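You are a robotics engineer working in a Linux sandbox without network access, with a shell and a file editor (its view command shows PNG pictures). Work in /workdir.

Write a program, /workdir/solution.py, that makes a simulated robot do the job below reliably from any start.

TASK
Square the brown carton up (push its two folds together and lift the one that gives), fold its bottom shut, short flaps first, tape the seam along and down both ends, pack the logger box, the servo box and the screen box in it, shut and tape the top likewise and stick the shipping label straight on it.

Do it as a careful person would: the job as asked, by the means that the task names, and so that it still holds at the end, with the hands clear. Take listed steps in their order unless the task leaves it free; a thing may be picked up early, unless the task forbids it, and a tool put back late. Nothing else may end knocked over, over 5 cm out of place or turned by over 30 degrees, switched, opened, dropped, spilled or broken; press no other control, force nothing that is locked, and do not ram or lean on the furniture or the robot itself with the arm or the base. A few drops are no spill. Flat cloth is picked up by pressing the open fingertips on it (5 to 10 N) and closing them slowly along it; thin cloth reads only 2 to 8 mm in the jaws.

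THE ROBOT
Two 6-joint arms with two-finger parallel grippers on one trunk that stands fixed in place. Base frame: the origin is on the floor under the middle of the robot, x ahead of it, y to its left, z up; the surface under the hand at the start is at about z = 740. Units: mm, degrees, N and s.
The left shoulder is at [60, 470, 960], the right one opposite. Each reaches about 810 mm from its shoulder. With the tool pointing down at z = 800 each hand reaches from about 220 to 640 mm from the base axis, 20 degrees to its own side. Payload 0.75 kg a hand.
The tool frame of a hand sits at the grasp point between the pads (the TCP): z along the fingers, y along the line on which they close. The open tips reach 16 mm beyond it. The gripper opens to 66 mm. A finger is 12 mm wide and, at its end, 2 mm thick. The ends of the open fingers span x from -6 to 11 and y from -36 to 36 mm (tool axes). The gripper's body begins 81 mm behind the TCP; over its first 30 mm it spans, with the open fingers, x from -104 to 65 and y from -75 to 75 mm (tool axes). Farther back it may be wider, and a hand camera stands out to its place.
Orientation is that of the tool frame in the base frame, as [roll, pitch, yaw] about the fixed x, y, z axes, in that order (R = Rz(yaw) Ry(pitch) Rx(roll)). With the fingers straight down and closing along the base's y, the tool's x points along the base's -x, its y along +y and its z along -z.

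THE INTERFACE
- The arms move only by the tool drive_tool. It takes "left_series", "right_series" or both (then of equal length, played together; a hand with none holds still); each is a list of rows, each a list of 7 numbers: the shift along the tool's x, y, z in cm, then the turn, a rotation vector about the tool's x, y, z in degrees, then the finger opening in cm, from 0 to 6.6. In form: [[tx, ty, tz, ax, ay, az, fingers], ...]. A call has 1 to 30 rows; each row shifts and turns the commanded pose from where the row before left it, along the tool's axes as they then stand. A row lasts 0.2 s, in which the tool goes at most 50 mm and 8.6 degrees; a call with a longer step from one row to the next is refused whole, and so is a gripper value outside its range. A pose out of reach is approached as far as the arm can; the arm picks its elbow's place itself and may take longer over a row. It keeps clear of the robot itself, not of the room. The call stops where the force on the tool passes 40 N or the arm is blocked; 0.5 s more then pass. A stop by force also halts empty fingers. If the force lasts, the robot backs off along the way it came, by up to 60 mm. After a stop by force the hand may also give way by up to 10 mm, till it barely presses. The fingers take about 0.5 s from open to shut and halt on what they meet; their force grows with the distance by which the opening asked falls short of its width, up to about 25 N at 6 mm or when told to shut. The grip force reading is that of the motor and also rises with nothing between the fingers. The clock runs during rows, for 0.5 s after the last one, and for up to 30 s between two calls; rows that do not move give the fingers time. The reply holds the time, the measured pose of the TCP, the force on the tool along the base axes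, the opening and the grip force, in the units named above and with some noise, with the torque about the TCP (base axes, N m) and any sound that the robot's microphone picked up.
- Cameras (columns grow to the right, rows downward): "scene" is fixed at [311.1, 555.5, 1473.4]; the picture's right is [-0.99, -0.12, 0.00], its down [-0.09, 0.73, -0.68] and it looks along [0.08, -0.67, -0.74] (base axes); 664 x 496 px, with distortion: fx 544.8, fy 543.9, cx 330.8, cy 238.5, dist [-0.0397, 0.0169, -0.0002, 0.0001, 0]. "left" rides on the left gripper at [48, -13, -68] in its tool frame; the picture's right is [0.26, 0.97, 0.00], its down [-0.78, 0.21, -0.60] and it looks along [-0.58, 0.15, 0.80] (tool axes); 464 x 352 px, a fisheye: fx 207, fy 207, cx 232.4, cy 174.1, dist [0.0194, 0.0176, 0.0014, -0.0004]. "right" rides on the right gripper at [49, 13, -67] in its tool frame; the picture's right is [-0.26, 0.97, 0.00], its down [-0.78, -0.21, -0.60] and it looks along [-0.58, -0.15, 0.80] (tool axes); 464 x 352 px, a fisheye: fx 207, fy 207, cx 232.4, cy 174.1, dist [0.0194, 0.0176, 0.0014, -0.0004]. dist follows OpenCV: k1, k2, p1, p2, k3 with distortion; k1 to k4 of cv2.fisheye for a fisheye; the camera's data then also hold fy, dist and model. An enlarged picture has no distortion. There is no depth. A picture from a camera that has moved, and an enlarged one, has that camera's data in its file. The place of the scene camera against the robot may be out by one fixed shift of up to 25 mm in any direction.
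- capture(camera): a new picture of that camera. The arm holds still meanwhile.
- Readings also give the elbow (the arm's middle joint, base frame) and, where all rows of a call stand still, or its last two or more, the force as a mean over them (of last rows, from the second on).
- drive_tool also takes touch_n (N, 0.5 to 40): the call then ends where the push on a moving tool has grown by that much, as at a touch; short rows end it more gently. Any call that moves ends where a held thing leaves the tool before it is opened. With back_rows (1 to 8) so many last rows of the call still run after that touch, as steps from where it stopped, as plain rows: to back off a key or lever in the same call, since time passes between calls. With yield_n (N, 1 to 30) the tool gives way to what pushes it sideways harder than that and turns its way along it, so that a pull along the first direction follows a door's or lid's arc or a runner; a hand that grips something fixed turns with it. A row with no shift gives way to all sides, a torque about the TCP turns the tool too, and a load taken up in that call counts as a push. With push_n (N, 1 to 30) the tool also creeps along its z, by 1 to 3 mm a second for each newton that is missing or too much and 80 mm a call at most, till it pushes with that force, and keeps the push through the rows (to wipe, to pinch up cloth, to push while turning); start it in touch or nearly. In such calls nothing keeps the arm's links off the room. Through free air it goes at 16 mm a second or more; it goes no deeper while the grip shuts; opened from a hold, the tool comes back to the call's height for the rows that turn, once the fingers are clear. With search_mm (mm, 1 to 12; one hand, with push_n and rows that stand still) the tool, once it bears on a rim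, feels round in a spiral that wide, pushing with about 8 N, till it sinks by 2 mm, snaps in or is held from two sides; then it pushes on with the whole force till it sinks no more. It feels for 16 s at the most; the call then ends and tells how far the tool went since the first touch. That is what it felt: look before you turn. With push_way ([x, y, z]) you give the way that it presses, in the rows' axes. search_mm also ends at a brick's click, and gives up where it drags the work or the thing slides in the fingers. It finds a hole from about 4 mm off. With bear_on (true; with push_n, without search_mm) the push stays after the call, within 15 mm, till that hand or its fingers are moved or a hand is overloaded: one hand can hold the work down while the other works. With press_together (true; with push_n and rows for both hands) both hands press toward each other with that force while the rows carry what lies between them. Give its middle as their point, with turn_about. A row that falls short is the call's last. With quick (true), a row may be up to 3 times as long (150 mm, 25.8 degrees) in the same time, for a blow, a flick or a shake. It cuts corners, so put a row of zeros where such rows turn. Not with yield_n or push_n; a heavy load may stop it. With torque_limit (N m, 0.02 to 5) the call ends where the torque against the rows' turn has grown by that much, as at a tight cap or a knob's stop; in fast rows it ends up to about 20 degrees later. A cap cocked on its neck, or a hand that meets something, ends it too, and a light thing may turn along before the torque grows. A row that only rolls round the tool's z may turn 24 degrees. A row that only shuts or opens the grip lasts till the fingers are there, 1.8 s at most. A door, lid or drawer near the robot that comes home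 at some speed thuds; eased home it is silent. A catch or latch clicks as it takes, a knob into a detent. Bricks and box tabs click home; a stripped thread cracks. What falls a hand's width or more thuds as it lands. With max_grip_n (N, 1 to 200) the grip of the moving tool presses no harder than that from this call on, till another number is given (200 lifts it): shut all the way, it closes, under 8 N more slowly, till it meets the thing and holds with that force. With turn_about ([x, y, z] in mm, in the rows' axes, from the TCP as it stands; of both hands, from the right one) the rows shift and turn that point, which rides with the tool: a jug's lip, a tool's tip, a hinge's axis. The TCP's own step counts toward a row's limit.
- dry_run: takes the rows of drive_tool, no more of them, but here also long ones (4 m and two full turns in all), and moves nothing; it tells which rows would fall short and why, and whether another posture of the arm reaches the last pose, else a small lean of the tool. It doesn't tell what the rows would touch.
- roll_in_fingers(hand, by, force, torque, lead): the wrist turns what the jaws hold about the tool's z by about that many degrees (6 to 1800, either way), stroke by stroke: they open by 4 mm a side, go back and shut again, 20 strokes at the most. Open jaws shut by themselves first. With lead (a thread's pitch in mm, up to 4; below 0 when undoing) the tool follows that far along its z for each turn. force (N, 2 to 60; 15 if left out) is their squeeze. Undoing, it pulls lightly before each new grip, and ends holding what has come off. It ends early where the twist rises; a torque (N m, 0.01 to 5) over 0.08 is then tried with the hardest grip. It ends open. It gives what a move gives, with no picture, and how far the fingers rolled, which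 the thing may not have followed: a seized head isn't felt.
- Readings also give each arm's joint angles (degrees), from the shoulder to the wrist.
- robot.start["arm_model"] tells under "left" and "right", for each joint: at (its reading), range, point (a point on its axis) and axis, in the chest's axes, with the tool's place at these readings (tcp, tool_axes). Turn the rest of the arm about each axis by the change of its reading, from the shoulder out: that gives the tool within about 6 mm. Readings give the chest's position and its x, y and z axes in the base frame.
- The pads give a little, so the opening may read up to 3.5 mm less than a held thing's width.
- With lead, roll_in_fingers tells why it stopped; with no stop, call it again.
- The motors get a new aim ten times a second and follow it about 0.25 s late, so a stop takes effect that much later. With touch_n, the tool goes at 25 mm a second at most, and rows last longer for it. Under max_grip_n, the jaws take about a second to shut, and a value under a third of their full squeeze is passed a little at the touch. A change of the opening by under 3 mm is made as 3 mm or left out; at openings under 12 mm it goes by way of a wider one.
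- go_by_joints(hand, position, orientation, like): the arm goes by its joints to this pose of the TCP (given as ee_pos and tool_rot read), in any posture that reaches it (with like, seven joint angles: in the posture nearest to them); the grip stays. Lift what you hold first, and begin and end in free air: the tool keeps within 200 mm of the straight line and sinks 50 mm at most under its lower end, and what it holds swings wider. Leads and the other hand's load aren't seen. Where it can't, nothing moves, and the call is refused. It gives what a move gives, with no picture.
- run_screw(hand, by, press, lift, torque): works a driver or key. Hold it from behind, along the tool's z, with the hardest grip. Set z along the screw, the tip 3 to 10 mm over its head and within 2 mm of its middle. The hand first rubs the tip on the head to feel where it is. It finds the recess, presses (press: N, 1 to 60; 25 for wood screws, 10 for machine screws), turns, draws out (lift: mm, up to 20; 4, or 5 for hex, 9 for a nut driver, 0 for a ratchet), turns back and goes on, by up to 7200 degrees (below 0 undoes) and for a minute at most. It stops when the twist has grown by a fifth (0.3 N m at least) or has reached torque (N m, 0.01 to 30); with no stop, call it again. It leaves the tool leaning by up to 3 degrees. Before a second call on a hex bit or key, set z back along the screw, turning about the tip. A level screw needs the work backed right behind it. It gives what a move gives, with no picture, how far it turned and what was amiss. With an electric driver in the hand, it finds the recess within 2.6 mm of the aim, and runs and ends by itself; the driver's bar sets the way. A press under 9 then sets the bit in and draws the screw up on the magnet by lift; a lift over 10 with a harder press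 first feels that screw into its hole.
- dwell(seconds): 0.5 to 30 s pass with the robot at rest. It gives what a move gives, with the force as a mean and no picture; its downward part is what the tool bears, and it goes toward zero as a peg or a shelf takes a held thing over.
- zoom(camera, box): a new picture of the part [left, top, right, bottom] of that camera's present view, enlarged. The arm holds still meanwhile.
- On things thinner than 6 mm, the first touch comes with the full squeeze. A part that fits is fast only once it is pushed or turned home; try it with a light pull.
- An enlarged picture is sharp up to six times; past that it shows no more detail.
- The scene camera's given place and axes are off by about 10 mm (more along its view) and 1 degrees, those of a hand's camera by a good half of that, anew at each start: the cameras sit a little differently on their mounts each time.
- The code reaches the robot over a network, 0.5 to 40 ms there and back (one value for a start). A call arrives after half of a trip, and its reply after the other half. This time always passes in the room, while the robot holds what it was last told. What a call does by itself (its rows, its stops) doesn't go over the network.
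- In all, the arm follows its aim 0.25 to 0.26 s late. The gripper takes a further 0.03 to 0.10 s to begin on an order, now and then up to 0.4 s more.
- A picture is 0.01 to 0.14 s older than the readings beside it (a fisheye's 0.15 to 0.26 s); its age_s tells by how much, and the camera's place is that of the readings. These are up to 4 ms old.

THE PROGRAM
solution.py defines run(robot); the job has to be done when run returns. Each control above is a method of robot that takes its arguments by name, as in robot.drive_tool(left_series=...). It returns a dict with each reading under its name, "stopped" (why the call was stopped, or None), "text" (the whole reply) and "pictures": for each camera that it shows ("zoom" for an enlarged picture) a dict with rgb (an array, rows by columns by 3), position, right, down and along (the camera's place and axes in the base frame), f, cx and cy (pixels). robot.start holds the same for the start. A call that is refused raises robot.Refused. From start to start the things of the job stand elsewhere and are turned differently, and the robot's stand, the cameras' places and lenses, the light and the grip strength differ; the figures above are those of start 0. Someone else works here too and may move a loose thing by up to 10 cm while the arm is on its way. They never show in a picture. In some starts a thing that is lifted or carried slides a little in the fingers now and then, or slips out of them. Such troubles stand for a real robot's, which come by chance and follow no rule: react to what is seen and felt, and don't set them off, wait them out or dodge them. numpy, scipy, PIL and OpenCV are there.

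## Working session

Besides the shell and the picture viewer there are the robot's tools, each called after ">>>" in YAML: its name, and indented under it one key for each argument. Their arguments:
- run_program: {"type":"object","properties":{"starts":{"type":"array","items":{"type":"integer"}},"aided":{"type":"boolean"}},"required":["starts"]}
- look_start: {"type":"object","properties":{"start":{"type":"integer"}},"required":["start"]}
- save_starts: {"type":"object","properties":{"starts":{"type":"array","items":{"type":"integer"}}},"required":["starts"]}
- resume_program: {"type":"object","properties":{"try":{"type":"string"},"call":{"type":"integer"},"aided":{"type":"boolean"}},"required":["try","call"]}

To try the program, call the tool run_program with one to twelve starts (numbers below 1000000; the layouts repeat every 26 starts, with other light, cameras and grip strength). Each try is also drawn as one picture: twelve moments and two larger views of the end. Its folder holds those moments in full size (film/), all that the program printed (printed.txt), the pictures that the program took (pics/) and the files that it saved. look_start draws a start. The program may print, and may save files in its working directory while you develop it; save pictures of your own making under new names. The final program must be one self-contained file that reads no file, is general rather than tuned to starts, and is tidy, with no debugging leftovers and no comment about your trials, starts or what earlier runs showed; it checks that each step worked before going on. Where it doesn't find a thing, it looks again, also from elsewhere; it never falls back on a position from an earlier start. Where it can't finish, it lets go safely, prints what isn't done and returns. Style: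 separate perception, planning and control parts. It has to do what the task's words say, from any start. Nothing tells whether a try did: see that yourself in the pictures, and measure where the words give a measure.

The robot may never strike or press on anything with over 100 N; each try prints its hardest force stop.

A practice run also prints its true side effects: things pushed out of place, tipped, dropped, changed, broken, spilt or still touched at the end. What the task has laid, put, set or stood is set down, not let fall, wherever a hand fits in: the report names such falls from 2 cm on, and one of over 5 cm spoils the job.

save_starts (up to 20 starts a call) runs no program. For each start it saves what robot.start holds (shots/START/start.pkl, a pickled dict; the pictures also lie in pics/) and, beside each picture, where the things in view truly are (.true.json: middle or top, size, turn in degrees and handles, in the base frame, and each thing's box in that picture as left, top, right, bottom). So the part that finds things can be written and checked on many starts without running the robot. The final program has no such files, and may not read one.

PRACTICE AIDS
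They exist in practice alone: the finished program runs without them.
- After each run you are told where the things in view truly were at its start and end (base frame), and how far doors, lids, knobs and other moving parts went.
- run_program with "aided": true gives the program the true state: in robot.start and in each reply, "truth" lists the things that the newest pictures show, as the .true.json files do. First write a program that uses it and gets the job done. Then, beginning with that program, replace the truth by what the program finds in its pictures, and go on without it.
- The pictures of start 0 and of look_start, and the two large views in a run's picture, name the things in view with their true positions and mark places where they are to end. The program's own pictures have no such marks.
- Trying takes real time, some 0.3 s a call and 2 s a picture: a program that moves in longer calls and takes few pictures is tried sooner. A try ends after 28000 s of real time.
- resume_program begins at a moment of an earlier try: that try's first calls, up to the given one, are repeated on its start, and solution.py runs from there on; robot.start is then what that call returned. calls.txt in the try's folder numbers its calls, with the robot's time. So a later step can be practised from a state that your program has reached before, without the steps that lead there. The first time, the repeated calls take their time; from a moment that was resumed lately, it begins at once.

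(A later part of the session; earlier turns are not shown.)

```bash
cd /workdir && cat dev/job.py
```

```text
from ex import *
from plan import *
import time
HALF_LENGTH, HALF_WIDTH, FLAP = 111.75, 76.75, 75.0
NO_PUSH = (np.zeros(3), 16 * Z)
DESK = lambda z: Pose((325, 0, z))
BENCH = lambda z: Pose((333, -160, z), turn(-52 * Z)) if z > 870 else Pose((326, -110, z), turn(-48 * Z))


def finger(point, R, y=0, back=0):
    """Tool pose with these axes that puts the point of a finger, y from the middle and back from its end, at point."""
    return Pose(point - R @ vec(0, y, 16 - back), R)


def flap_point(side, angle, r=FLAP, a=0, off=0):
    """Point on the outer face of the near (-1) or far (1) long flap, r from its crease and a along the seam."""
    return vec(side * (HALF_WIDTH - r * sind(angle) + (1.75 + off) * cosd(angle)), a, r * cosd(angle) + (1.75 + off) * sind(angle))


def across(slope):
    """Axes of the left hand when it points over the near long wall, sloping down."""
    return axes(X * cosd(slope) - Z * sind(slope), x=Y)


def iron(point, back, slope=23):
    """The open left hand with the outer face of its lower finger lying level on point."""
    return finger(point, across(slope), -35 - .4 * back, back)


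def pinch(side, a, b, z, lean, roll, gap):
    """A hand at its end of the opening: the inner finger on the short flap, the outer one beyond the near flap."""
    out, up = SIGN[side] * Y, Z * cosd(roll) + X * sind(roll)
    R = axes(-up * cosd(lean) - out * sind(lean), x=-out)
    return finger(vec(-b, SIGN[side] * a, z) - (gap / 2 + 2) * cross(Y, up), R)


PINCH = [(135, 56, 56, 32, 38, 66), (116, 56, 55, 30, 38, 66), (106, 57, 54, 28, 38, 66), (95, 58, 49, 26, 38, 66),
         (85, 60, 44, 24, 38, 66), (77, 61, 35, 22, 38, 66), (70, 62, 27, 20, 38, 66), (66, 62, 18, 20, 38, 66),
         (63, 62, 8, 20, 38, 66), (60, 63, -3, 20, 38, 66), (58, 67, -4, 20, 40, 60), (57, 71, -4, 20, 41, 50),
         (56, 73, -4, 20, 42, 40), (55, 73, -4, 20, 43, 29), (54, 73, -4, 20, 44, 19), (52, 73, -4, 20, 46, 9)]


class Job(Ex):
    end = 'bottom'

    def st(c, tag='', hs=SIDES):
        e = c.mem.get('end', 'bottom')
        print(f'[{c.n}]', tag, f"sh {c.now(f'left {e} flap'):.0f}/{c.now(f'right {e} flap'):.0f}", c.nw(e), *[f'{h[0]}:F{f0(c[h].force)} e{f0(c[h].error[:3])} x{f0(c[h].fix[:3])}' for h in hs])

    def opening(c):
        return c.top(-1 if c.mem.get('end', 'bottom') == 'bottom' else 1)

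    def blocks(c):
        out = list(ROOM)
        for n, t in c.truth.items():
            if n in ('label feeder', 'red tape gun') or n.endswith(' box'):
                if not (n == 'red tape gun' and c.mem.get('held')): out.append((Pose(t['centre'], turn(Z * t.get('yaw', 0))), vec(*t['size']) / 2))
        T = c.mem.get('T')
        if T is not None: out.append((T - Z * 60, vec(85, 118, 135)))
        out.append((Pose((0, c.mem.setdefault('wall', c.T('red tape gun')['centre'][1] - 160) - 300, 1000)), vec(1500, 300, 1000)))
        return out

    def travel(c, side, end):
        other = SIDES[side == 'left']; t = time.time()
        q = c[side].q + c[side].offset
        R = route(side, q, end, c.blocks(), balls(other, c[other].q + c[other].offset), c.mem.get('held', ()) if side == 'right' else ())
        n = 0
        for via in R:
            for q in hops(side, q, via):
                n += 1
                if not c.jump(side, fk(side, q), q): raise Failed('blocked')
        print('   travel', side, len(R), n, 'hops', end)

    def enter(c, side, path, grip=None):
        """Go to the first pose of path by the joints, in the posture that suits the whole path."""
        if grip is not None and grip != c[side].grip:
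            c.move({side: None}, grip={side: grip}, relax=False)
        room, q = posture(side, path)
        print('   room', round(room), end='')
        if room < 0: raise Failed(f'the {side} hand cannot reach {path[-1].p.round()}')
        c.travel(side, q)

    def ease(c, *sides):
        for s in sides:
            c[s].fix, c[s].push = np.zeros(6), NO_PUSH

    def fold_short_flaps(c, T):
        for s in SIDES:
            c.enter(s, [T @ pinch(s, 160, 56, 110, 32, 38, 66)] + [T @ pinch(s, *p) for p in PINCH], 66)
        c.move({s: [T @ pinch(s, 160, 56, 70, 32, 38, 66), T @ pinch(s, *PINCH[0])] for s in SIDES})
        c.trim(*SIDES)
        c.cap('scene')
        for k, p in enumerate(PINCH[1:]):
            if not c.follow({s: [T @ pinch(s, *p)] for s in SIDES}, speed=60, grip={s: p[5] for s in SIDES}):
                raise Failed('the short flaps jam')
            if k % 2 == 0: c.st(p[:3])

    def leave_pinch(c, side, T):
        arm = c[side]
        c.ease(side)
        g, out = arm.pose, SIGN[side] * T.R[:, 1]
        g = g + g.R[:, 1] * np.sign(g.R[2, 1]) * 22 + T.R @ vec(3, 0, 3)
        c.move({side: g}, grip={side: 56}, speed=50, wait=1); c.st('open', [side])
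        g = g + T.R @ vec(15, 0, 6)
        c.move({side: g}, speed=60); c.trim(side, tol=2, tries=1); c.st('clear', [side])
        c.move({side: [g + out * 50 + Z * 3, g + out * 120 + Z * 15, g + out * 140 + Z * 100]}, speed=100); c.st('out', [side])

    def fold_near_flap(c, T):
        press = lambda angle, lift=0: T @ iron(flap_point(-1, angle, a=25) + Z * lift, 20)
        c.leave_pinch('left', T)
        c.enter('left', [press(39, 80) + T.R[:, 1] * 130, press(39, 30), press(39), press(90)], 66)
        c.move(dict(left=[press(39, 30), press(39, 10)]))
        c.trim('left')
        c.move(dict(left=press(41)), push=dict(left=(-7 * Z, vec(0, -43, 0))), speed=30, relax=False); c.st('held')
        c.leave_pinch('right', T)
        for angle in range(50, 91, 10):
            c.follow(dict(left=[press(angle)]), speed=60); c.st(angle, ['left'])
        c.call('dwell', seconds=15)
        c.ease('left')
        c.move(dict(left=[press(70), press(55), press(45, 10), press(45, 60)]), speed=50)
        c.move(dict(left=press(45, 100) + T.R[:, 1] * 130))

    def carry(c, T, end, lift=10):
        """Move the open carton by its far flap."""
        def way(grasp):
            return [T @ grasp + Z * 70, T @ grasp] + [T.toward(end, k / 4) @ grasp + Z * lift for k in range(5)] + [end @ grasp]
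        grasps = [finger(vec(HALF_WIDTH, 0, 42), axes(Y * sind(lean) - Z * cosd(lean), y=s * X)) for s in (1, -1) for lean in (0, 15, 30)]
        grasp = max(grasps, key=lambda g: min(25, posture('right', way(g))[0]) - g.R[2, 2])
        path, R = way(grasp), c['right']
        c.enter('right', path, 36)
        c.move(dict(right=path[1] + Z * 45)); c.trim('right')
        c.move(dict(right=path[1]), speed=80); c.trim('right')
        c.move(dict(right=None), grip=dict(right=1), wait=5); print('   pinched', R.gap, R.squeeze)
        R.load = (.09, grasp.local(vec(0, 0, -45)))
        c.move(dict(right=path[2:-1]), speed=80); c.trim('right', free=[Z])
        R.load = (0, Z)
        c.move(dict(right=path[-1]), speed=40)
        c.move(dict(right=None), grip=dict(right=30), wait=3)
        c.move(dict(right=path[-1] + Z * 80), speed=100)

    def shut_long_flaps(c, T):
        pin = lambda angle, off=0: T @ finger(flap_point(-1, angle, 55, -40, off), across(40 + .0 * angle), -2)
        upright = axes(-Z, x=-Y)
        hook = lambda angle, off=0: T @ finger(flap_point(1, angle, 59, 70, off), upright, 18 * upright[0, 1])
        hold = lambda x, lift=0: T @ iron(vec(x, -40, 2 + lift), 0, 24.7)
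        c.enter('left', [pin(45, 20) + Z * 100, pin(45), pin(90), hold(38)], 0)
        c.enter('right', [hook(0, 10) + Z * 100, hook(0), hook(45), hook(90)], 36)
        c.move(dict(left=pin(45, 14), right=hook(0, 10) + Z * 30))
        c.trim(*SIDES); c.cap('scene')
        for angle in range(45, 91, 15):
            c.follow(dict(left=[pin(angle)]), speed=40)
        c.move(dict(left=None), push=dict(left=(-8 * Z, 16 * Z)), wait=1, relax=False); c.st('pinned')
        c.move(dict(right=hook(0, 10)), speed=60)
        for angle in range(0, 91, 10):
            c.follow(dict(right=[hook(angle)]), speed=50)
        c.move(dict(right=None), push=dict(right=(-8 * Z, 16 * Z)), wait=1, relax=False); c.st('both')
        c.ease('left')
        c.move(dict(left=pin(90, 30)), speed=60)
        c.move(dict(left=[hold(-30, 25), hold(38, 20)]), grip=dict(left=66), speed=100)
        c.trim('left')
        c.move(dict(left=hold(38)), push=dict(left=(-10 * Z, vec(0, -43, 0))), speed=30, relax=False); c.st('hold'); c.pic()
        c.ease('right')
        c.move(dict(right=[c['right'].goal + Z * 40, c['right'].goal + Z * 130 + T.R @ vec(90, 0, 0)]), speed=80); c.st('left only')

    def take_gun(c):
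        R = c['right']; t = c.T('red tape gun'); G = c.mem['G'] = Pose(t['centre'], turn(Z * t['yaw']))
        grasp = G @ Pose((-42, -17, -4), axes(-Z, y=Y))
        c.move(dict(right=None), grip=dict(right=44), relax=False)
        c.travel('right', ik('right', grasp + Z * 110, vec(0, 0, 0, 0, 90, 0)))
        c.move(dict(right=grasp + Z * 45)); c.trim('right')
        c.move(dict(right=grasp), speed=50); c.trim('right')
        c.move(dict(right=None), grip=dict(right=0), wait=4)
        R.load = (.33, I.at(25, -5, 0)); c.mem['grasp'] = grasp
        c.move(dict(right=grasp + Z * 150), speed=50); c.cap('scene'); c.gun()

    def roll(c, T, steps, speed=70):
        """Roll through (along, height, pitch, facing, force) in one go."""
        poses = [c.gp(a, z, pitch) for a, z, pitch, _, _ in steps]
        pushes = [-T.R @ vec(0, cosd(facing), sind(facing)) * force for *_, facing, force in steps]
        if not c.move(dict(right=poses), push=dict(right=(pushes, c.mem.get('I', I).at(ROLLER))), speed=speed, relax=False): raise Failed('gun stopped')
        c['right'].fix[:3] -= .6 * T.R[:, 0] * c.roller()[0]
        print(f'[{c.n}]', f0(steps[-1]), f1(c.roller()), f0(c['right'].force), f0(c['right'].error[3:]))

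    def tape(c, T):
        L, R = c['left'], c['right']
        hold = lambda x, a, lift=0: T @ iron(vec(x, a, 2 + lift), 0, 24.7)
        look = lambda: (c.cap('scene'), print('      ', c.inhand()[1], c.nw(c.mem.get('end', 'bottom'))))
        P = [R.goal + Z * 110, c.gp(60, 140, 20, 110), c.gp(140, 70, 40, 50), c.gp(145, 20, 72), c.gp(138, -49, 78)]
        c.move(dict(right=P), speed=120); c.trim('right'); look()
        c.roll(T, [(131, -49, 78, 0, 0), (125, -49, 79, 0, 10), (125, -48, 79, 0, 10), (125, -6, 79, 0, 11), (123, 6, 79, 30, 11), (116, 12, 79, 60, 11),
                   (105, 13.3, 79, 90, 11), (45, 13.3, 78, 90, 11)], 50); look()
        c.ease('left'); L.goal = L.pose
        c.move(dict(left=L.goal + Z * 25), speed=50); c.move(dict(left=hold(-70, -40, 30)), speed=100)
        c.move(dict(left=hold(-70, 70, 30)))
        c.roll(T, [(-75, 13.3, 78, 90, 11)])
        c.move(dict(left=hold(25, 70, 20)), speed=120); c.trim('left')
        c.move(dict(left=hold(25, 70)), push=dict(left=(-12 * Z, vec(0, -43, 0))), speed=30, relax=False); look()
        c.tape_end(T)

    def tape_end(c, T):
        L, R = c['left'], c['right']
        look = lambda: (c.cap('scene'), print('      ', c.inhand()[1], c.nw(c.mem.get('end', 'bottom'))))
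        c.roll(T, [(-95, 10, 68, 90, 10)])
        level, a = c.roller()[2], -100
        while c.roller()[2] > level - 3.5 and c.roller()[1] > -130:
            a -= 4; c.roll(T, [(a, 10, 68, 90, 10)])
        look()
        _, a, z = c.roller()
        slip = np.degrees((np.interp(level - z, [1, 3, 5, 7, 12], [-111, -114, -117, -120, -125]) - a) / 196); print('   slip', slip)
        c.mem['I'] = I @ Pose().turned(Z * slip, I.local(np.zeros(3)))
        c.roll(T, [(-126, 4, 58, 110, 5), (-129, -4, 47, 110, 4), (-128, -14, 43, 130, 4), (-125, -16, 43, 180, 9), (-121, -52, 43, 180, 11)], 50); look()
        for pitch in (48, 52, 56, 60):
            c.roll(T, [(-121, -52, pitch, 180, 8)])
            if 'snap' in c.reply['text']: break
        look()
        c.ease('right'); c.mem['I'] = I
        c.move(dict(right=[c.gp(-155, -46, 50), c.gp(-155, 50, 52)]), speed=100)
        c.ease('left'); L.goal = L.pose
        c.move(dict(left=L.goal + Z * 70), speed=100); c.park('left')

    def return_gun(c):
        R, G, grasp = c['right'], c.mem['G'], c.mem['grasp']
        hang = lambda pivot: grasp + G.R @ vec(190 * (1 - cosd(pivot)), 0, 190 * sind(pivot))
        P = [hang(37.5) + Z * 120, hang(37.5) + Z * 20]; print(posture('right', P, R.q))
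        c.move(dict(right=P), speed=130); c.trim('right'); c.cap('scene'); c.gun()
        c.move(dict(right=[hang(p) for p in (37.5, 28, 19, 9, 0)]), speed=50); R.load = (0, Z); c.move(dict(right=None)); c.st('down', ['right'])
        c.move(dict(right=None), grip=dict(right=44), wait=3)
        c.move(dict(right=grasp + Z * 150), speed=100); c.cap('scene'); c.gun()

    def quarter_turn(c, start, end, wall, point, grip, roll=45):
        """Clamp the carton between the fingertips of both hands on the walls at +-wall, and set it down turned."""
        up = start.R[2] * cosd(roll) + end.R[2] * sind(roll)
        def hands(carton, gap):
            out = {s: unit(wall) * SIGN[s] * np.sign(end.R[1] @ wall) for s in SIDES}
            return {s: carton @ finger(point + out[s] * (norm(wall) + 1 + gap), axes(-out[s] * cosd(8) - up * sind(8), x=-up)) for s in SIDES}
        way = [start, start + Z * 30] + [start.toward(end, k / 8) + Z * (30 + 25 * sind(180 * k / 8)) for k in range(1, 9)] + [end]
        for s in SIDES:
            c.enter(s, [hands(start, 25)[s] + Z * 90] + [hands(p, 0)[s] for p in way], grip)
        c.move(hands(start, 14)); c.trim(*SIDES); c.move(hands(start, 0), speed=30)
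        press = {s: ([hands(p, 0)[s].R[:, 2] * vec(1, 1, 0) * 10 for p in way], 16 * Z) for s in SIDES}
        c.move(hands(start, 0), push={s: (press[s][0][0], 16 * Z) for s in SIDES}, wait=2); c.show('clamped')
        c.move({s: [hands(p, 0)[s] for p in way[:-1]] for s in SIDES}, push={s: (press[s][0][:-1], 16 * Z) for s in SIDES}, speed=100); c.show('up'); c.box()
        c.move(hands(end, 0), speed=40); c.show('down')
        c.ease(*SIDES)
        c.move(hands(end, 0)); c.move(hands(end, 25), speed=80)
        c.move({s: c[s].goal + Z * 90 for s in SIDES}); c.box()

    def turn_over(c, T):
        start = T - Z * 45.5
        upended = Pose((345, 0, TABLE + 113.5), turn(-85 * Z) @ turn(-90 * X))
        c.quarter_turn(start, upended, 78.5 * X, vec(0, -20, 22), 46, 15)
        B = c.box(); R = np.c_[B.R[:, 2], B.R[:, 0], B.R[:, 1]]; R = R * np.sign(np.diag(upended.R.T @ R)); start = Pose(B.p, R)
        c.quarter_turn(start, Pose((345, 0, TABLE + 47.3), turn(-85 * Z) @ turn(180 * X)), 78.5 * X, vec(0, 0, -25), 40)
        c.mem['end'] = 'top'

    def park(c, *sides):
        for s in sides:
            c.travel(s, ik(s, Pose((300, SIGN[s] * 400, 1000), axes(-Z, y=Y)), vec(0, 0, 0, 0, 90, 0)))

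    def find_box(c, name):
        c.cap('scene'); t = c.T(name); size = vec(*t['size'])
        return Pose(t['centre'], turn(Z * (t['yaw'] + 90 * (size[1] > size[0])))), vec(max(size[:2]), min(size[:2]), size[2])

    def shift_box(c, side, box, size, end, tilt, over, depth=12, ahead=0):
        arm = c[side]
        grasps = [finger(vec(ahead + depth * sind(tilt) / 2, 0, size[2] / 2 - depth), axes(X * sind(tilt) - Z * cosd(tilt), y=Y))]
        grasp = grasps[0]
        if box.R[:, 0] @ (box.p - shoulder(side)) < 0: box = box @ Pose(R=turn(180 * Z))
        a, b = box @ grasp, end @ grasp
        high = lambda p: p + Z * (over + size[2] - depth + 16 - p.p[2])
        r = (a.p - shoulder(side)) * vec(1, 1, 0); ha = high(a) - unit(r) * max(0, norm(r) - 500)
        c.enter(side, [a + Z * 50, a, ha, high(b), b], 66)
        c.move({side: a + Z * 30}); c.trim(side)
        c.move({side: a}, speed=50); c.trim(side); f = c.call('dwell', seconds=.5) and arm.force
        c.move({side: None}, grip={side: 0}, wait=4); print('   held', arm.gap, arm.squeeze)
        arm.load = (.1, 20 * Z)
        c.move({side: [a + Z * 60, ha, high(b)]}, speed=120); c.show('over', [side]); c.trim(side)
        for z in (60, 15, 0):
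            c.move({side: b + Z * z}, speed=60); c.trim(side, free=[Z], tries=1); c.show(z, [side])
        arm.load = (0, Z); c.cap('scene'); c.box()
        c.move({side: None}, grip={side: size[1] + 9}, wait=3)
        c.move({side: b + Z * 30}, speed=60); c.move({side: high(b)}, speed=120)

    def peek(c, T, views=((0, -170, 170, 0, -70, -20), (0, 20, 230, 0, 0, 0))):
        for v in views:
            eye, at = T.at(v[:3]), T.at(v[3:]); best = []
            for h in ('left',):
                cz = unit(vec(-.58, .15 * SIGN[h], .8)); M = Pose((48, -13 * SIGN[h], -68), axes(cz, x=vec(.26 * SIGN[h], .97, 0)))
                for r in range(0, 360, 20):
                    P = Pose(eye, axes(at - eye, x=X + .3 * Y) @ turn(Z * r)) @ M.inv(); best.append((*posture(h, [P]), h))
            m, q, h = max(best, key=lambda b: b[0])
            if m < 0: print('no view', v); continue
            c.travel(h, q); cam = c.cap(h); c.zoomat(cam, h, at, 130)

    def lab(c, tag, T=None, zoom=True):
        R = c['right']; sc = c.cap('scene'); t = c.T('shipping label'); p = vec(*t['centre'])
        print(f'[{c.n}]', tag, f1(T.local(p)) if T else p, t['yaw'], t['tilt'], t['foot_top_z'], [k for k in t if k not in ('name', 'centre', 'size', 'yaw', 'tilt', 'foot_top_z')], 'in hand', f0(R.pose.local(p)), R.gap, f0(R.force), f0(c['left'].force))
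        if zoom: c.zoomat(sc, 'scene', p, 75)

    def take_label(c):
        c.cap('scene'); t = c.T('shipping label'); F = Pose(t['centre'], turn(Z * (t['yaw'] + 90)))
        g = F @ finger(vec(-40, 0, 0), axes(X * cosd(10) - Z * sind(10), x=Y)); back = -F.R[:, 0]
        c.enter('right', [g + back * 45 + Z * 20, g, g + Z * 100], 24)
        c.move(dict(right=g + back * 30)); c.trim('right'); c.move(dict(right=g), speed=40); c.trim('right')
        c.move(dict(right=None), grip=dict(right=0), wait=5)
        c.move(dict(right=[g + Z * 12, g + Z * 60 + back * 20, g + Z * 110 + back * 40]), speed=60)

    def stick_label(c, T, x=31):
        lay = lambda a, z, pitch: T @ finger(vec(x, a, z + 1.75), axes(Y * cosd(pitch) - Z * sind(pitch), x=-X))
        press = lambda a, z=0: T @ finger(vec(x, a, z + 2.5), turn(-25 * Z) @ across(40), -2)
        P = [lay(-32, 90, 10), lay(-32, 50, 10), lay(-34, 38, 12), lay(-38, 22, 20), lay(-41, 10, 25)]
        print(posture('right', P, c['right'].q), posture('right', P))
        c.mem['held'] = [(0, 0, 60, 45)]
        c.enter('right', P); c.mem['held'] = ()
        c.move(dict(right=P[1]), speed=60); c.trim('right'); c.lab('over', T)
        for p in P[2:]:
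            c.move(dict(right=p), speed=30); c.trim('right', tries=1); c.lab('low', T)
        c.enter('left', [press(50, 80), press(38), press(-38)], 0)
        def dab(a):
            c.move(dict(left=press(a, 12)), speed=80); c.trim('left', tries=1)
            c.move(dict(left=press(a)), push=dict(left=(-9 * Z, 16 * Z)), speed=30, wait=3, relax=False)
        def lift(a):
            c.ease('left'); c.move(dict(left=press(a, 15)), speed=60)
        dab(38); c.lab('dab', T); lift(38); dab(5); c.lab('dab', T)
        c.move(dict(right=lay(-41, 12, 25)), grip=dict(right=10), wait=3); c.lab('open', T)
        c.move(dict(right=lay(-75, 12, 25)), speed=30); c.lab('out', T)
        c.move(dict(right=lay(-110, 70, 25)), speed=80); c.park('right')
        lift(5); c.lab('free', T); dab(-38); lift(-38); c.move(dict(left=press(0, 110))); c.park('left'); c.lab('end', T)
```

```bash
cd /workdir && cat dev/ex.py && cat dev/dbg.py && cat dev/sdbg.py
```

```text
from dbg import *
I=Pose((-42,18,23),np.c_[(-cosd(37.5),0,sind(37.5)),Y,(-sind(37.5),0,-cosd(37.5))])
ROLLER=vec(142,-51,0)
class Ex(Dev):
    def top(c,end=-1):
        B=c.box(); w=B.R[:,2]*np.sign(B.R[0,2]+.3*B.R[1,2]*-1); c.mem['T']=Pose(B.at(0,end*45.5,0),axes(Z,x=w)); c.done(); return c.mem['T']
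    def nw(c,e='bottom'):
        o='top' if e=='bottom' else 'bottom'
        return f"long {c.now(f'front {e} flap')}/{c.now(f'back {e} flap')} sw {c.now(f'back {o} flap')} {c.now('left wall')} {f0(c.T('brown carton back wall')['centre'])} y{c.T('brown carton').get('yaw')}"
    def hold(c,x,a,z,e=24.5,gap=66):
        Rm=axes(X*cosd(e)-Z*sind(e),x=Y); return c.mem['T']@Pose(vec(x,a,z+2)-Rm@vec(0,-(gap/2+2),16),Rm)
    def gp(c,a,z,ph,x=0):
        gx=Y*cosd(ph)-Z*sind(ph); gy=Y*sind(ph)+Z*cosd(ph); G=Pose((0,0,0),np.c_[gx,gy,cross(gx,gy)])
        return c.mem['T']@(G+(vec(x,a,z)-G.at(ROLLER)))@c.mem.get('I',I).inv()
    def roller(c): return c.mem['T'].local((c['right'].pose@c.mem.get('I',I)).at(ROLLER))
    def pic(c,p=(0,20,0),half=90):
        sc=c.cap('scene'); c.zoomat(sc,'scene',c.mem['T'].at(*p),half)
    def fetch(c):
        R=c['right']; t=c.T('red tape gun'); G=Pose(t['centre'],turn(Z*t['yaw'])); H=Pose((-42,-17,-4),axes(-Z,y=Y)); c.mem['G']=G
        c.jump('right',G@H+Z*150,vec(0,0,0,0,90,0)); c.move(dict(right=G@H+Z*50),grip=dict(right=44)); c.trim('right')
        c.move(dict(right=G@H),speed=50); c.trim('right'); c.move(dict(right=None),grip=dict(right=0),wait=4)
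        R.load=(.33,I.at(25,-5,0)); c.move(dict(right=R.goal+Z*150),speed=50); c.cap('scene'); c.gun()
    def clamp(c,T,gap,tau=12,z=-25): return {h:T@tip(vec(0,SIGN[h]*(113.5+gap+6*sind(tau)),z),axes(-SIGN[h]*Y*cosd(tau)-Z*sind(tau),x=-Z)) for h in SIDES}
    def steer(c,T,end,tau=14):
        clamp=lambda T,g:c.clamp(T,g,tau); P=[T+Z*20]+[(T.toward(end,k/6))+Z*20 for k in range(1,7)]
        for h in SIDES:
            m,q=posture(h,[clamp(p,0)[h] for p in [T]+P]); print(h,m,q); c.jump(h,clamp(T,25)[h]+Z*120,q)
        c.move(clamp(T,12),grip=dict(left=66,right=66)); c.trim(*SIDES); c.move(clamp(T,0),speed=30)
        for p in [T]+P:
            for h in SIDES: c[h].push=(-SIGN[h]*p.R[:,1]*10,16*Z)
            c.move(clamp(p,0),speed=100,relax=False)
        c.move(clamp(end,0),speed=50); c.show('down')
        for h in SIDES: c[h].push=(0*Z,16*Z)
        c.move(clamp(end,0),speed=50); c.move(clamp(end,14),speed=80); c.move({h:c[h].goal+Z*140 for h in SIDES})
    def iron(c,way,psi,e,s,a,lift=0):
        Rm=axes(X*cosd(e)-Z*sind(e),x=Y)
        p=Y*a+way*X*(76.75-75*sind(psi)+1.75*cosd(psi))+Z*(75*cosd(psi)+1.75*sind(psi)+lift)
        return c.mem['T']@Pose(p-Rm@vec(0,-(35+.4*s),16-s),Rm)
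    def shut(c,a,e='bottom',rest=45):
        L=c['left']
        P=[c.iron(1,30,37,14,a,25),c.iron(1,30,37,14,a,5)]; c.move(dict(left=P)); c.trim('left')
        far=c.iron(1,58,37,14,a); T=c.mem['T']
        x0=T.local(far.at(0,-35,16))[0]
        def tp(x,z,e): return c.hold(x,a,z,e)
        steps=[(c.iron(1,40,37,14,a),4),(c.iron(1,49,37,14,a),4),(far,5),(tp(x0+6,28,35),7),(tp(x0+10,19,32),8),(tp(x0+11,9,28),9),(tp(x0+11,0,24.7),10)]
        for p,f in steps:
            L.push=(-Z*f,vec(0,-43,0)); c.follow(dict(left=[p]),speed=50,most=8); print(f0(T.local(L.pose.at(0,-35,16))),c.nw(e),f0(L.force),f1(L.error),f0(L.fix[:3]))
    def inhand(c):
        t=c.truth['red tape gun']; P=c['right'].pose; p=P.local(vec(*t['centre'])); d=P.local(vec(*t['handles'][0]))-p
        pv=atand(-d[2],d[0]); ip=atand(-d[1],np.hypot(d[0],d[2]))-10.5
        J=Pose(p,turn(Y*(pv-37.5))@I.R@turn(Z*ip)); G=c.mem['T'].inv()@P@J
        return J,f"pv{pv:.0f} ip{ip:.1f} roller{f0(G.at(ROLLER))} ph{atand(-G.R[2,0],G.R[1,0]):.0f} ax{np.round(np.degrees(G.R[1:,2])).tolist()}"
    def go(c,p,**k):
        while not c.move(p,**k) and 'left the tool' in c.reply['stopped']: p={h:(q[-1] if isinstance(q,list) else q) for h,q in p.items()}
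    def carry(c,T,end,h='right'):
        opts=[]
        for side in (1,-1):
            for sx in (1,-1):
                g=tip(vec(side*76.75,0,40),axes(-Z,x=sx*Y)); P=[(T.toward(end,k/4))@g for k in range(5)]
                opts.append((*posture(h,[P[0]+Z*80]+P),g,side,sx))
        m,q,g,*o=max(opts,key=lambda o:o[0]); print('carry',m,q,o)
        c.jump(h,T@g+Z*110,q); c.move({h:T@g+Z*50},grip={h:36}); c.trim(h); c.move({h:T@g},speed=80); c.trim(h)
        c.move({h:None},grip={h:1},wait=5); c.show('pinched',[h]); print(c[h].gap,c[h].squeeze)
        c[h].load=(.09,g.local(vec(0,0,-45)))
        c.move({h:[T@g+Z*15]+[(T.toward(end,k/4))@g+Z*15 for k in range(1,5)]},speed=80); c.trim(h); c.box()
        c[h].load=(0,Z); c.move({h:end@g},speed=40); c.move({h:None},grip={h:30},wait=3); c.move({h:end@g+Z*100},speed=100)
def hand(T,h,way,a,b,z,g,be,off=0):
    b,be,off=b*way,be*way,off*way
    n=SIGN[h]*Y; up=Z*cosd(be)+X*sind(be)
    return T@tip(vec(b,SIGN[h]*a,z)+off*cross(Y,up),axes(-up*cosd(g)-n*sind(g),x=-n))
PATH=[(135,56,56,32,-38,66),(116,56,55,30,-38,66),(106,57,54,28,-38,66),(95,58,49,26,-38,66),(85,60,44,24,-38,66),(77,61,35,22,-38,66),(70,62,27,20,-38,66),(66,62,18,20,-38,66),(63,62,8,20,-38,66),(60,63,-3,20,-38,66),
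      (58,67,-4,20,-40,60),(57,71,-4,20,-41,50),(56,73,-4,20,-42,40),(55,73,-4,20,-43,29),(54,73,-4,20,-44,19),(52,73,-4,20,-46,9)]
import pickle,glob,os
from core import *
from base import Cam
np.set_printoptions(precision=1, suppress=True, linewidth=220)
CAL={0:dict(left=vec(-.34,-.56,.92,1.23,-.91,-4.4),right=vec(-.1,-.19,.09,-.15,.94,4.3))}
def f0(a): return '['+' '.join(f'{x:.0f}' for x in a)+']'
def f1(a): return '['+' '.join(f'{x:.1f}' for x in a)+']'
class Dev(Control):
    def __init__(s,robot,st=None):
        super().__init__(robot); s.n=0; s.mem={}; s.truth={}
        if st in CAL:
            for h in SIDES: s[h].offset=CAL[st][h]; s[h].goal=s[h].pose
        if robot.start.get('clock',1)>0:
            best=1e9
            for f in sorted(glob.glob('/workdir/runs/*/st2.pkl'),key=os.path.getmtime)[-40:]:
                with open(f,'rb') as fh:
                    while True:
                        try: e=pickle.load(fh)
                        except Exception: break
                        d=abs(e['clock']-s.reply['clock'])+np.abs(e['pos']-s.key()).sum()*.1
                        if d<=best: best=d; t=e
            print('resumed; match',round(best,2),'call',t['n'])
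            s.arms,s.mem,s.n,s.truth=t['arms'],t['mem'],t['n'],t['truth']
        for a in s.arms.values():
            if not hasattr(a,'push'): a.push=(np.zeros(3),16*Z)
        s.upd(robot.start)
    def key(s): return np.r_[s.reply['left_ee_pos'],s.reply['right_ee_pos']]
    def upd(s,r):
        for t in r.get('truth',[]) or []: s.truth[t['name']]=t
    def call(s,name,**k):
        s.n+=1; r=super().call(name,**k); s.upd(r)
        if r.get('stopped'): print(f'[{s.n}] STOP',r['stopped'][:110])
        for l in r['text'].split('\n'):
            if any(w in l for w in('sound','heard','microph','short')): print(f'[{s.n}] >>',l[:200])
        return r
    def done(s):
        with open('st2.pkl','ab') as f: pickle.dump(dict(clock=s.reply['clock'],pos=s.key(),arms=s.arms,mem=s.mem,n=s.n,truth=s.truth),f)
    def cap(s,c):
        r=s.call('capture',camera=c); s.done(); return Cam(r['pictures'][c])
    def zoom(s,c,box):
        r=s.call('zoom',camera=c,box=[int(b) for b in box]); s.done(); return Cam(r['pictures']['zoom'])
    def zoomat(s,cam,c,P,half):
        u=cam.proj(P)[0]; H,W=cam.rgb.shape[:2]; hx=half; hy=half*.75
        u=np.clip(u,[hx,hy],[W-hx,H-hy])
        return s.zoom(c,[u[0]-hx,u[1]-hy,u[0]+hx,u[1]+hy])
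    def T(s,n): return s.truth[n]
    def now(s,n): return s.truth.get('brown carton '+n,{}).get('now',np.nan)
    def show(s,tag='',hs=SIDES):
        print(f'[{s.n}] {tag}',*[f'| {h[0].upper()} {f0(s[h].pose.p)} e{f0(s[h].error)} F{f0(s[h].force)} g{s[h].gap:.0f}' for h in hs])
    def carton(s):
        t=s.truth; c=t.get('brown carton',{}); bw=t.get('brown carton back wall',{}).get('centre',[]); g=lambda n:f'{s.now(n):.0f}'
        print(f"     C {f0(c.get('centre',[]))} y{c.get('yaw')} t{c.get('tilt')} bw{f0(bw)} ang {g('left wall')}/{g('right wall')} bot(f,r,b,l)",*[g(w+' bottom flap') for w in('front','right','back','left')],' top',*[g(w+' top flap') for w in('front','right','back','left')])
    def gun(s,tag=''):
        t=s.truth['red tape gun']; P=s['right'].pose
        print(f"     gun {tag} c{f0(t['centre'])} y{t['yaw']} t{t['tilt']} in hand: c{f0(P.local(vec(*t['centre'])))} h{f0(P.local(vec(*t['handles'][0])))}")
    def box(s,cam='scene'):
        from shapes import carton_slabs,WALLS
        r=s.call('capture',camera=cam); s.done(); T={t['name']:t for t in r['truth']}
        nm=[('brown carton' if (w,p)==('front','wall') else f'brown carton {w} {p}') for w in WALLS for p in('wall','bottom flap','top flap')]
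        th=[T[n]['now'] if 'back' not in n else 180-T[n]['now'] for n in nm[3::3] if n in T][0]
        fl=[T.get(n,{}).get('now',0) for n in nm[1::3]+nm[2::3]]
        S=carton_slabs(th,fl); A=np.array([x[0].p for x,n in zip(S,nm) if n in T]); B=np.array([T[n]['centre'] for n in nm if n in T])
        Rm=Rotation.align_vectors(B-B.mean(0),A-A.mean(0))[0].as_matrix(); P=Pose(B.mean(0)-Rm@A.mean(0),Rm)
        print(f"     box {f0(P.p)} u{np.round(Rm[:,0],2).tolist()} v{np.round(Rm[:,1],2).tolist()} th{th:.0f} bot(f,r,b,l)",*[f"{T[n]['now']:.0f}" if n in T else '-' for n in nm[1::3]],'top',*[f"{T[n]['now']:.0f}" if n in T else '-' for n in nm[2::3]],f'res {np.abs(P.at(A)-B).max():.1f}')
        return P
def tip(p,Rm): return Pose(p-Rm[:,2]*16,Rm)
from see import *
import pickle
np.set_printoptions(precision=2,suppress=True,linewidth=200)
def draw(v,things,reach=3,k=2):
    im=cv2.resize((np.clip(v.rgb*1.2,0,1)**.8*255*(.6+.4*v.free[...,None])).astype(np.uint8),None,fx=k,fy=k,interpolation=cv2.INTER_CUBIC)
    parts=[t.blocks() for t in things]; c,f,h=(np.concatenate([p[i] for p in parts]) for i in range(3)); names=np.concatenate([p[3] for p in parts])
    b,pl,uv,out=outline(v,c,f,h,names)
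    if len(b):
        off,good=edges(v,names[b],uv,out,reach)
        for u,o,g in zip(uv,off,good): cv2.circle(im,((u+.5)*k-.5).round().astype(int),1,(255,0,255) if not g else (0,255,255) if abs(o)<1 else (255,255,0),-1)
    return im
def sheet(ims,cols,path='/workdir/tmp/m.png',w=None):
    if w: ims=[cv2.resize(i,(w,w*i.shape[0]//i.shape[1]),interpolation=cv2.INTER_AREA) for i in ims]
    ims=list(ims)+[ims[0]*0]*(-len(ims)%cols); cv2.imwrite(path,np.vstack([np.hstack(ims[i:i+cols]) for i in range(0,len(ims),cols)])[...,::-1])
BOXES={'logger box':((120,55,40),'teal'),'servo box':((75,50,34),'blue'),'screen box':((80,50,30),'white')}
def true_things(T):
    a=vec(*T['brown carton back wall']['pivot'])-vec(*T['brown carton left wall']['centre'])
    out=[Thing(lying_carton,[*T['brown carton']['centre'][:2],atand(a[1],a[0]),2],[50,50,20,.3])]
    for n,(size,k) in BOXES.items():
        t=T[n]; out.append(Thing(partial(box_shape,size,k),[*t['centre'][:2],t['yaw']+90*(t['size'][1]>t['size'][0])],[50,50,20]))
    return out
def load_set(st):
    D=pickle.load(open(f'/workdir/runs/007_start{st}/calib.pkl','rb')); views=[]; eyes={}
    for h in SIDES:
        d=[x for x in D['data'] if x['h']==h]; arm=Arm(h,d[0]['r']); e=eyes[h]=Eye(arm,d[0]['pic']); e.balance([x['pic']['rgb'] for x in d[:6]])
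        for x in d: arm.read(x['r']); views.append(View(e,x['pic']['rgb']))
    return D['truth'],eyes,views
PAL=dict(mat=(0,90,0),dark=(40,40,40),card=(200,150,90),teal=(0,255,255),blue=(0,0,255),white=(255,255,255),roll=(255,120,0),red=(255,0,0))
def classes(v):
    im=np.full(v.rgb.shape,110,np.uint8)
    for k,c in PAL.items():
        if k in v.masks: im[v.masks[k]]=c
    return np.hstack([(np.clip(v.rgb*1.2,0,1)*255).astype(np.uint8),im])
```

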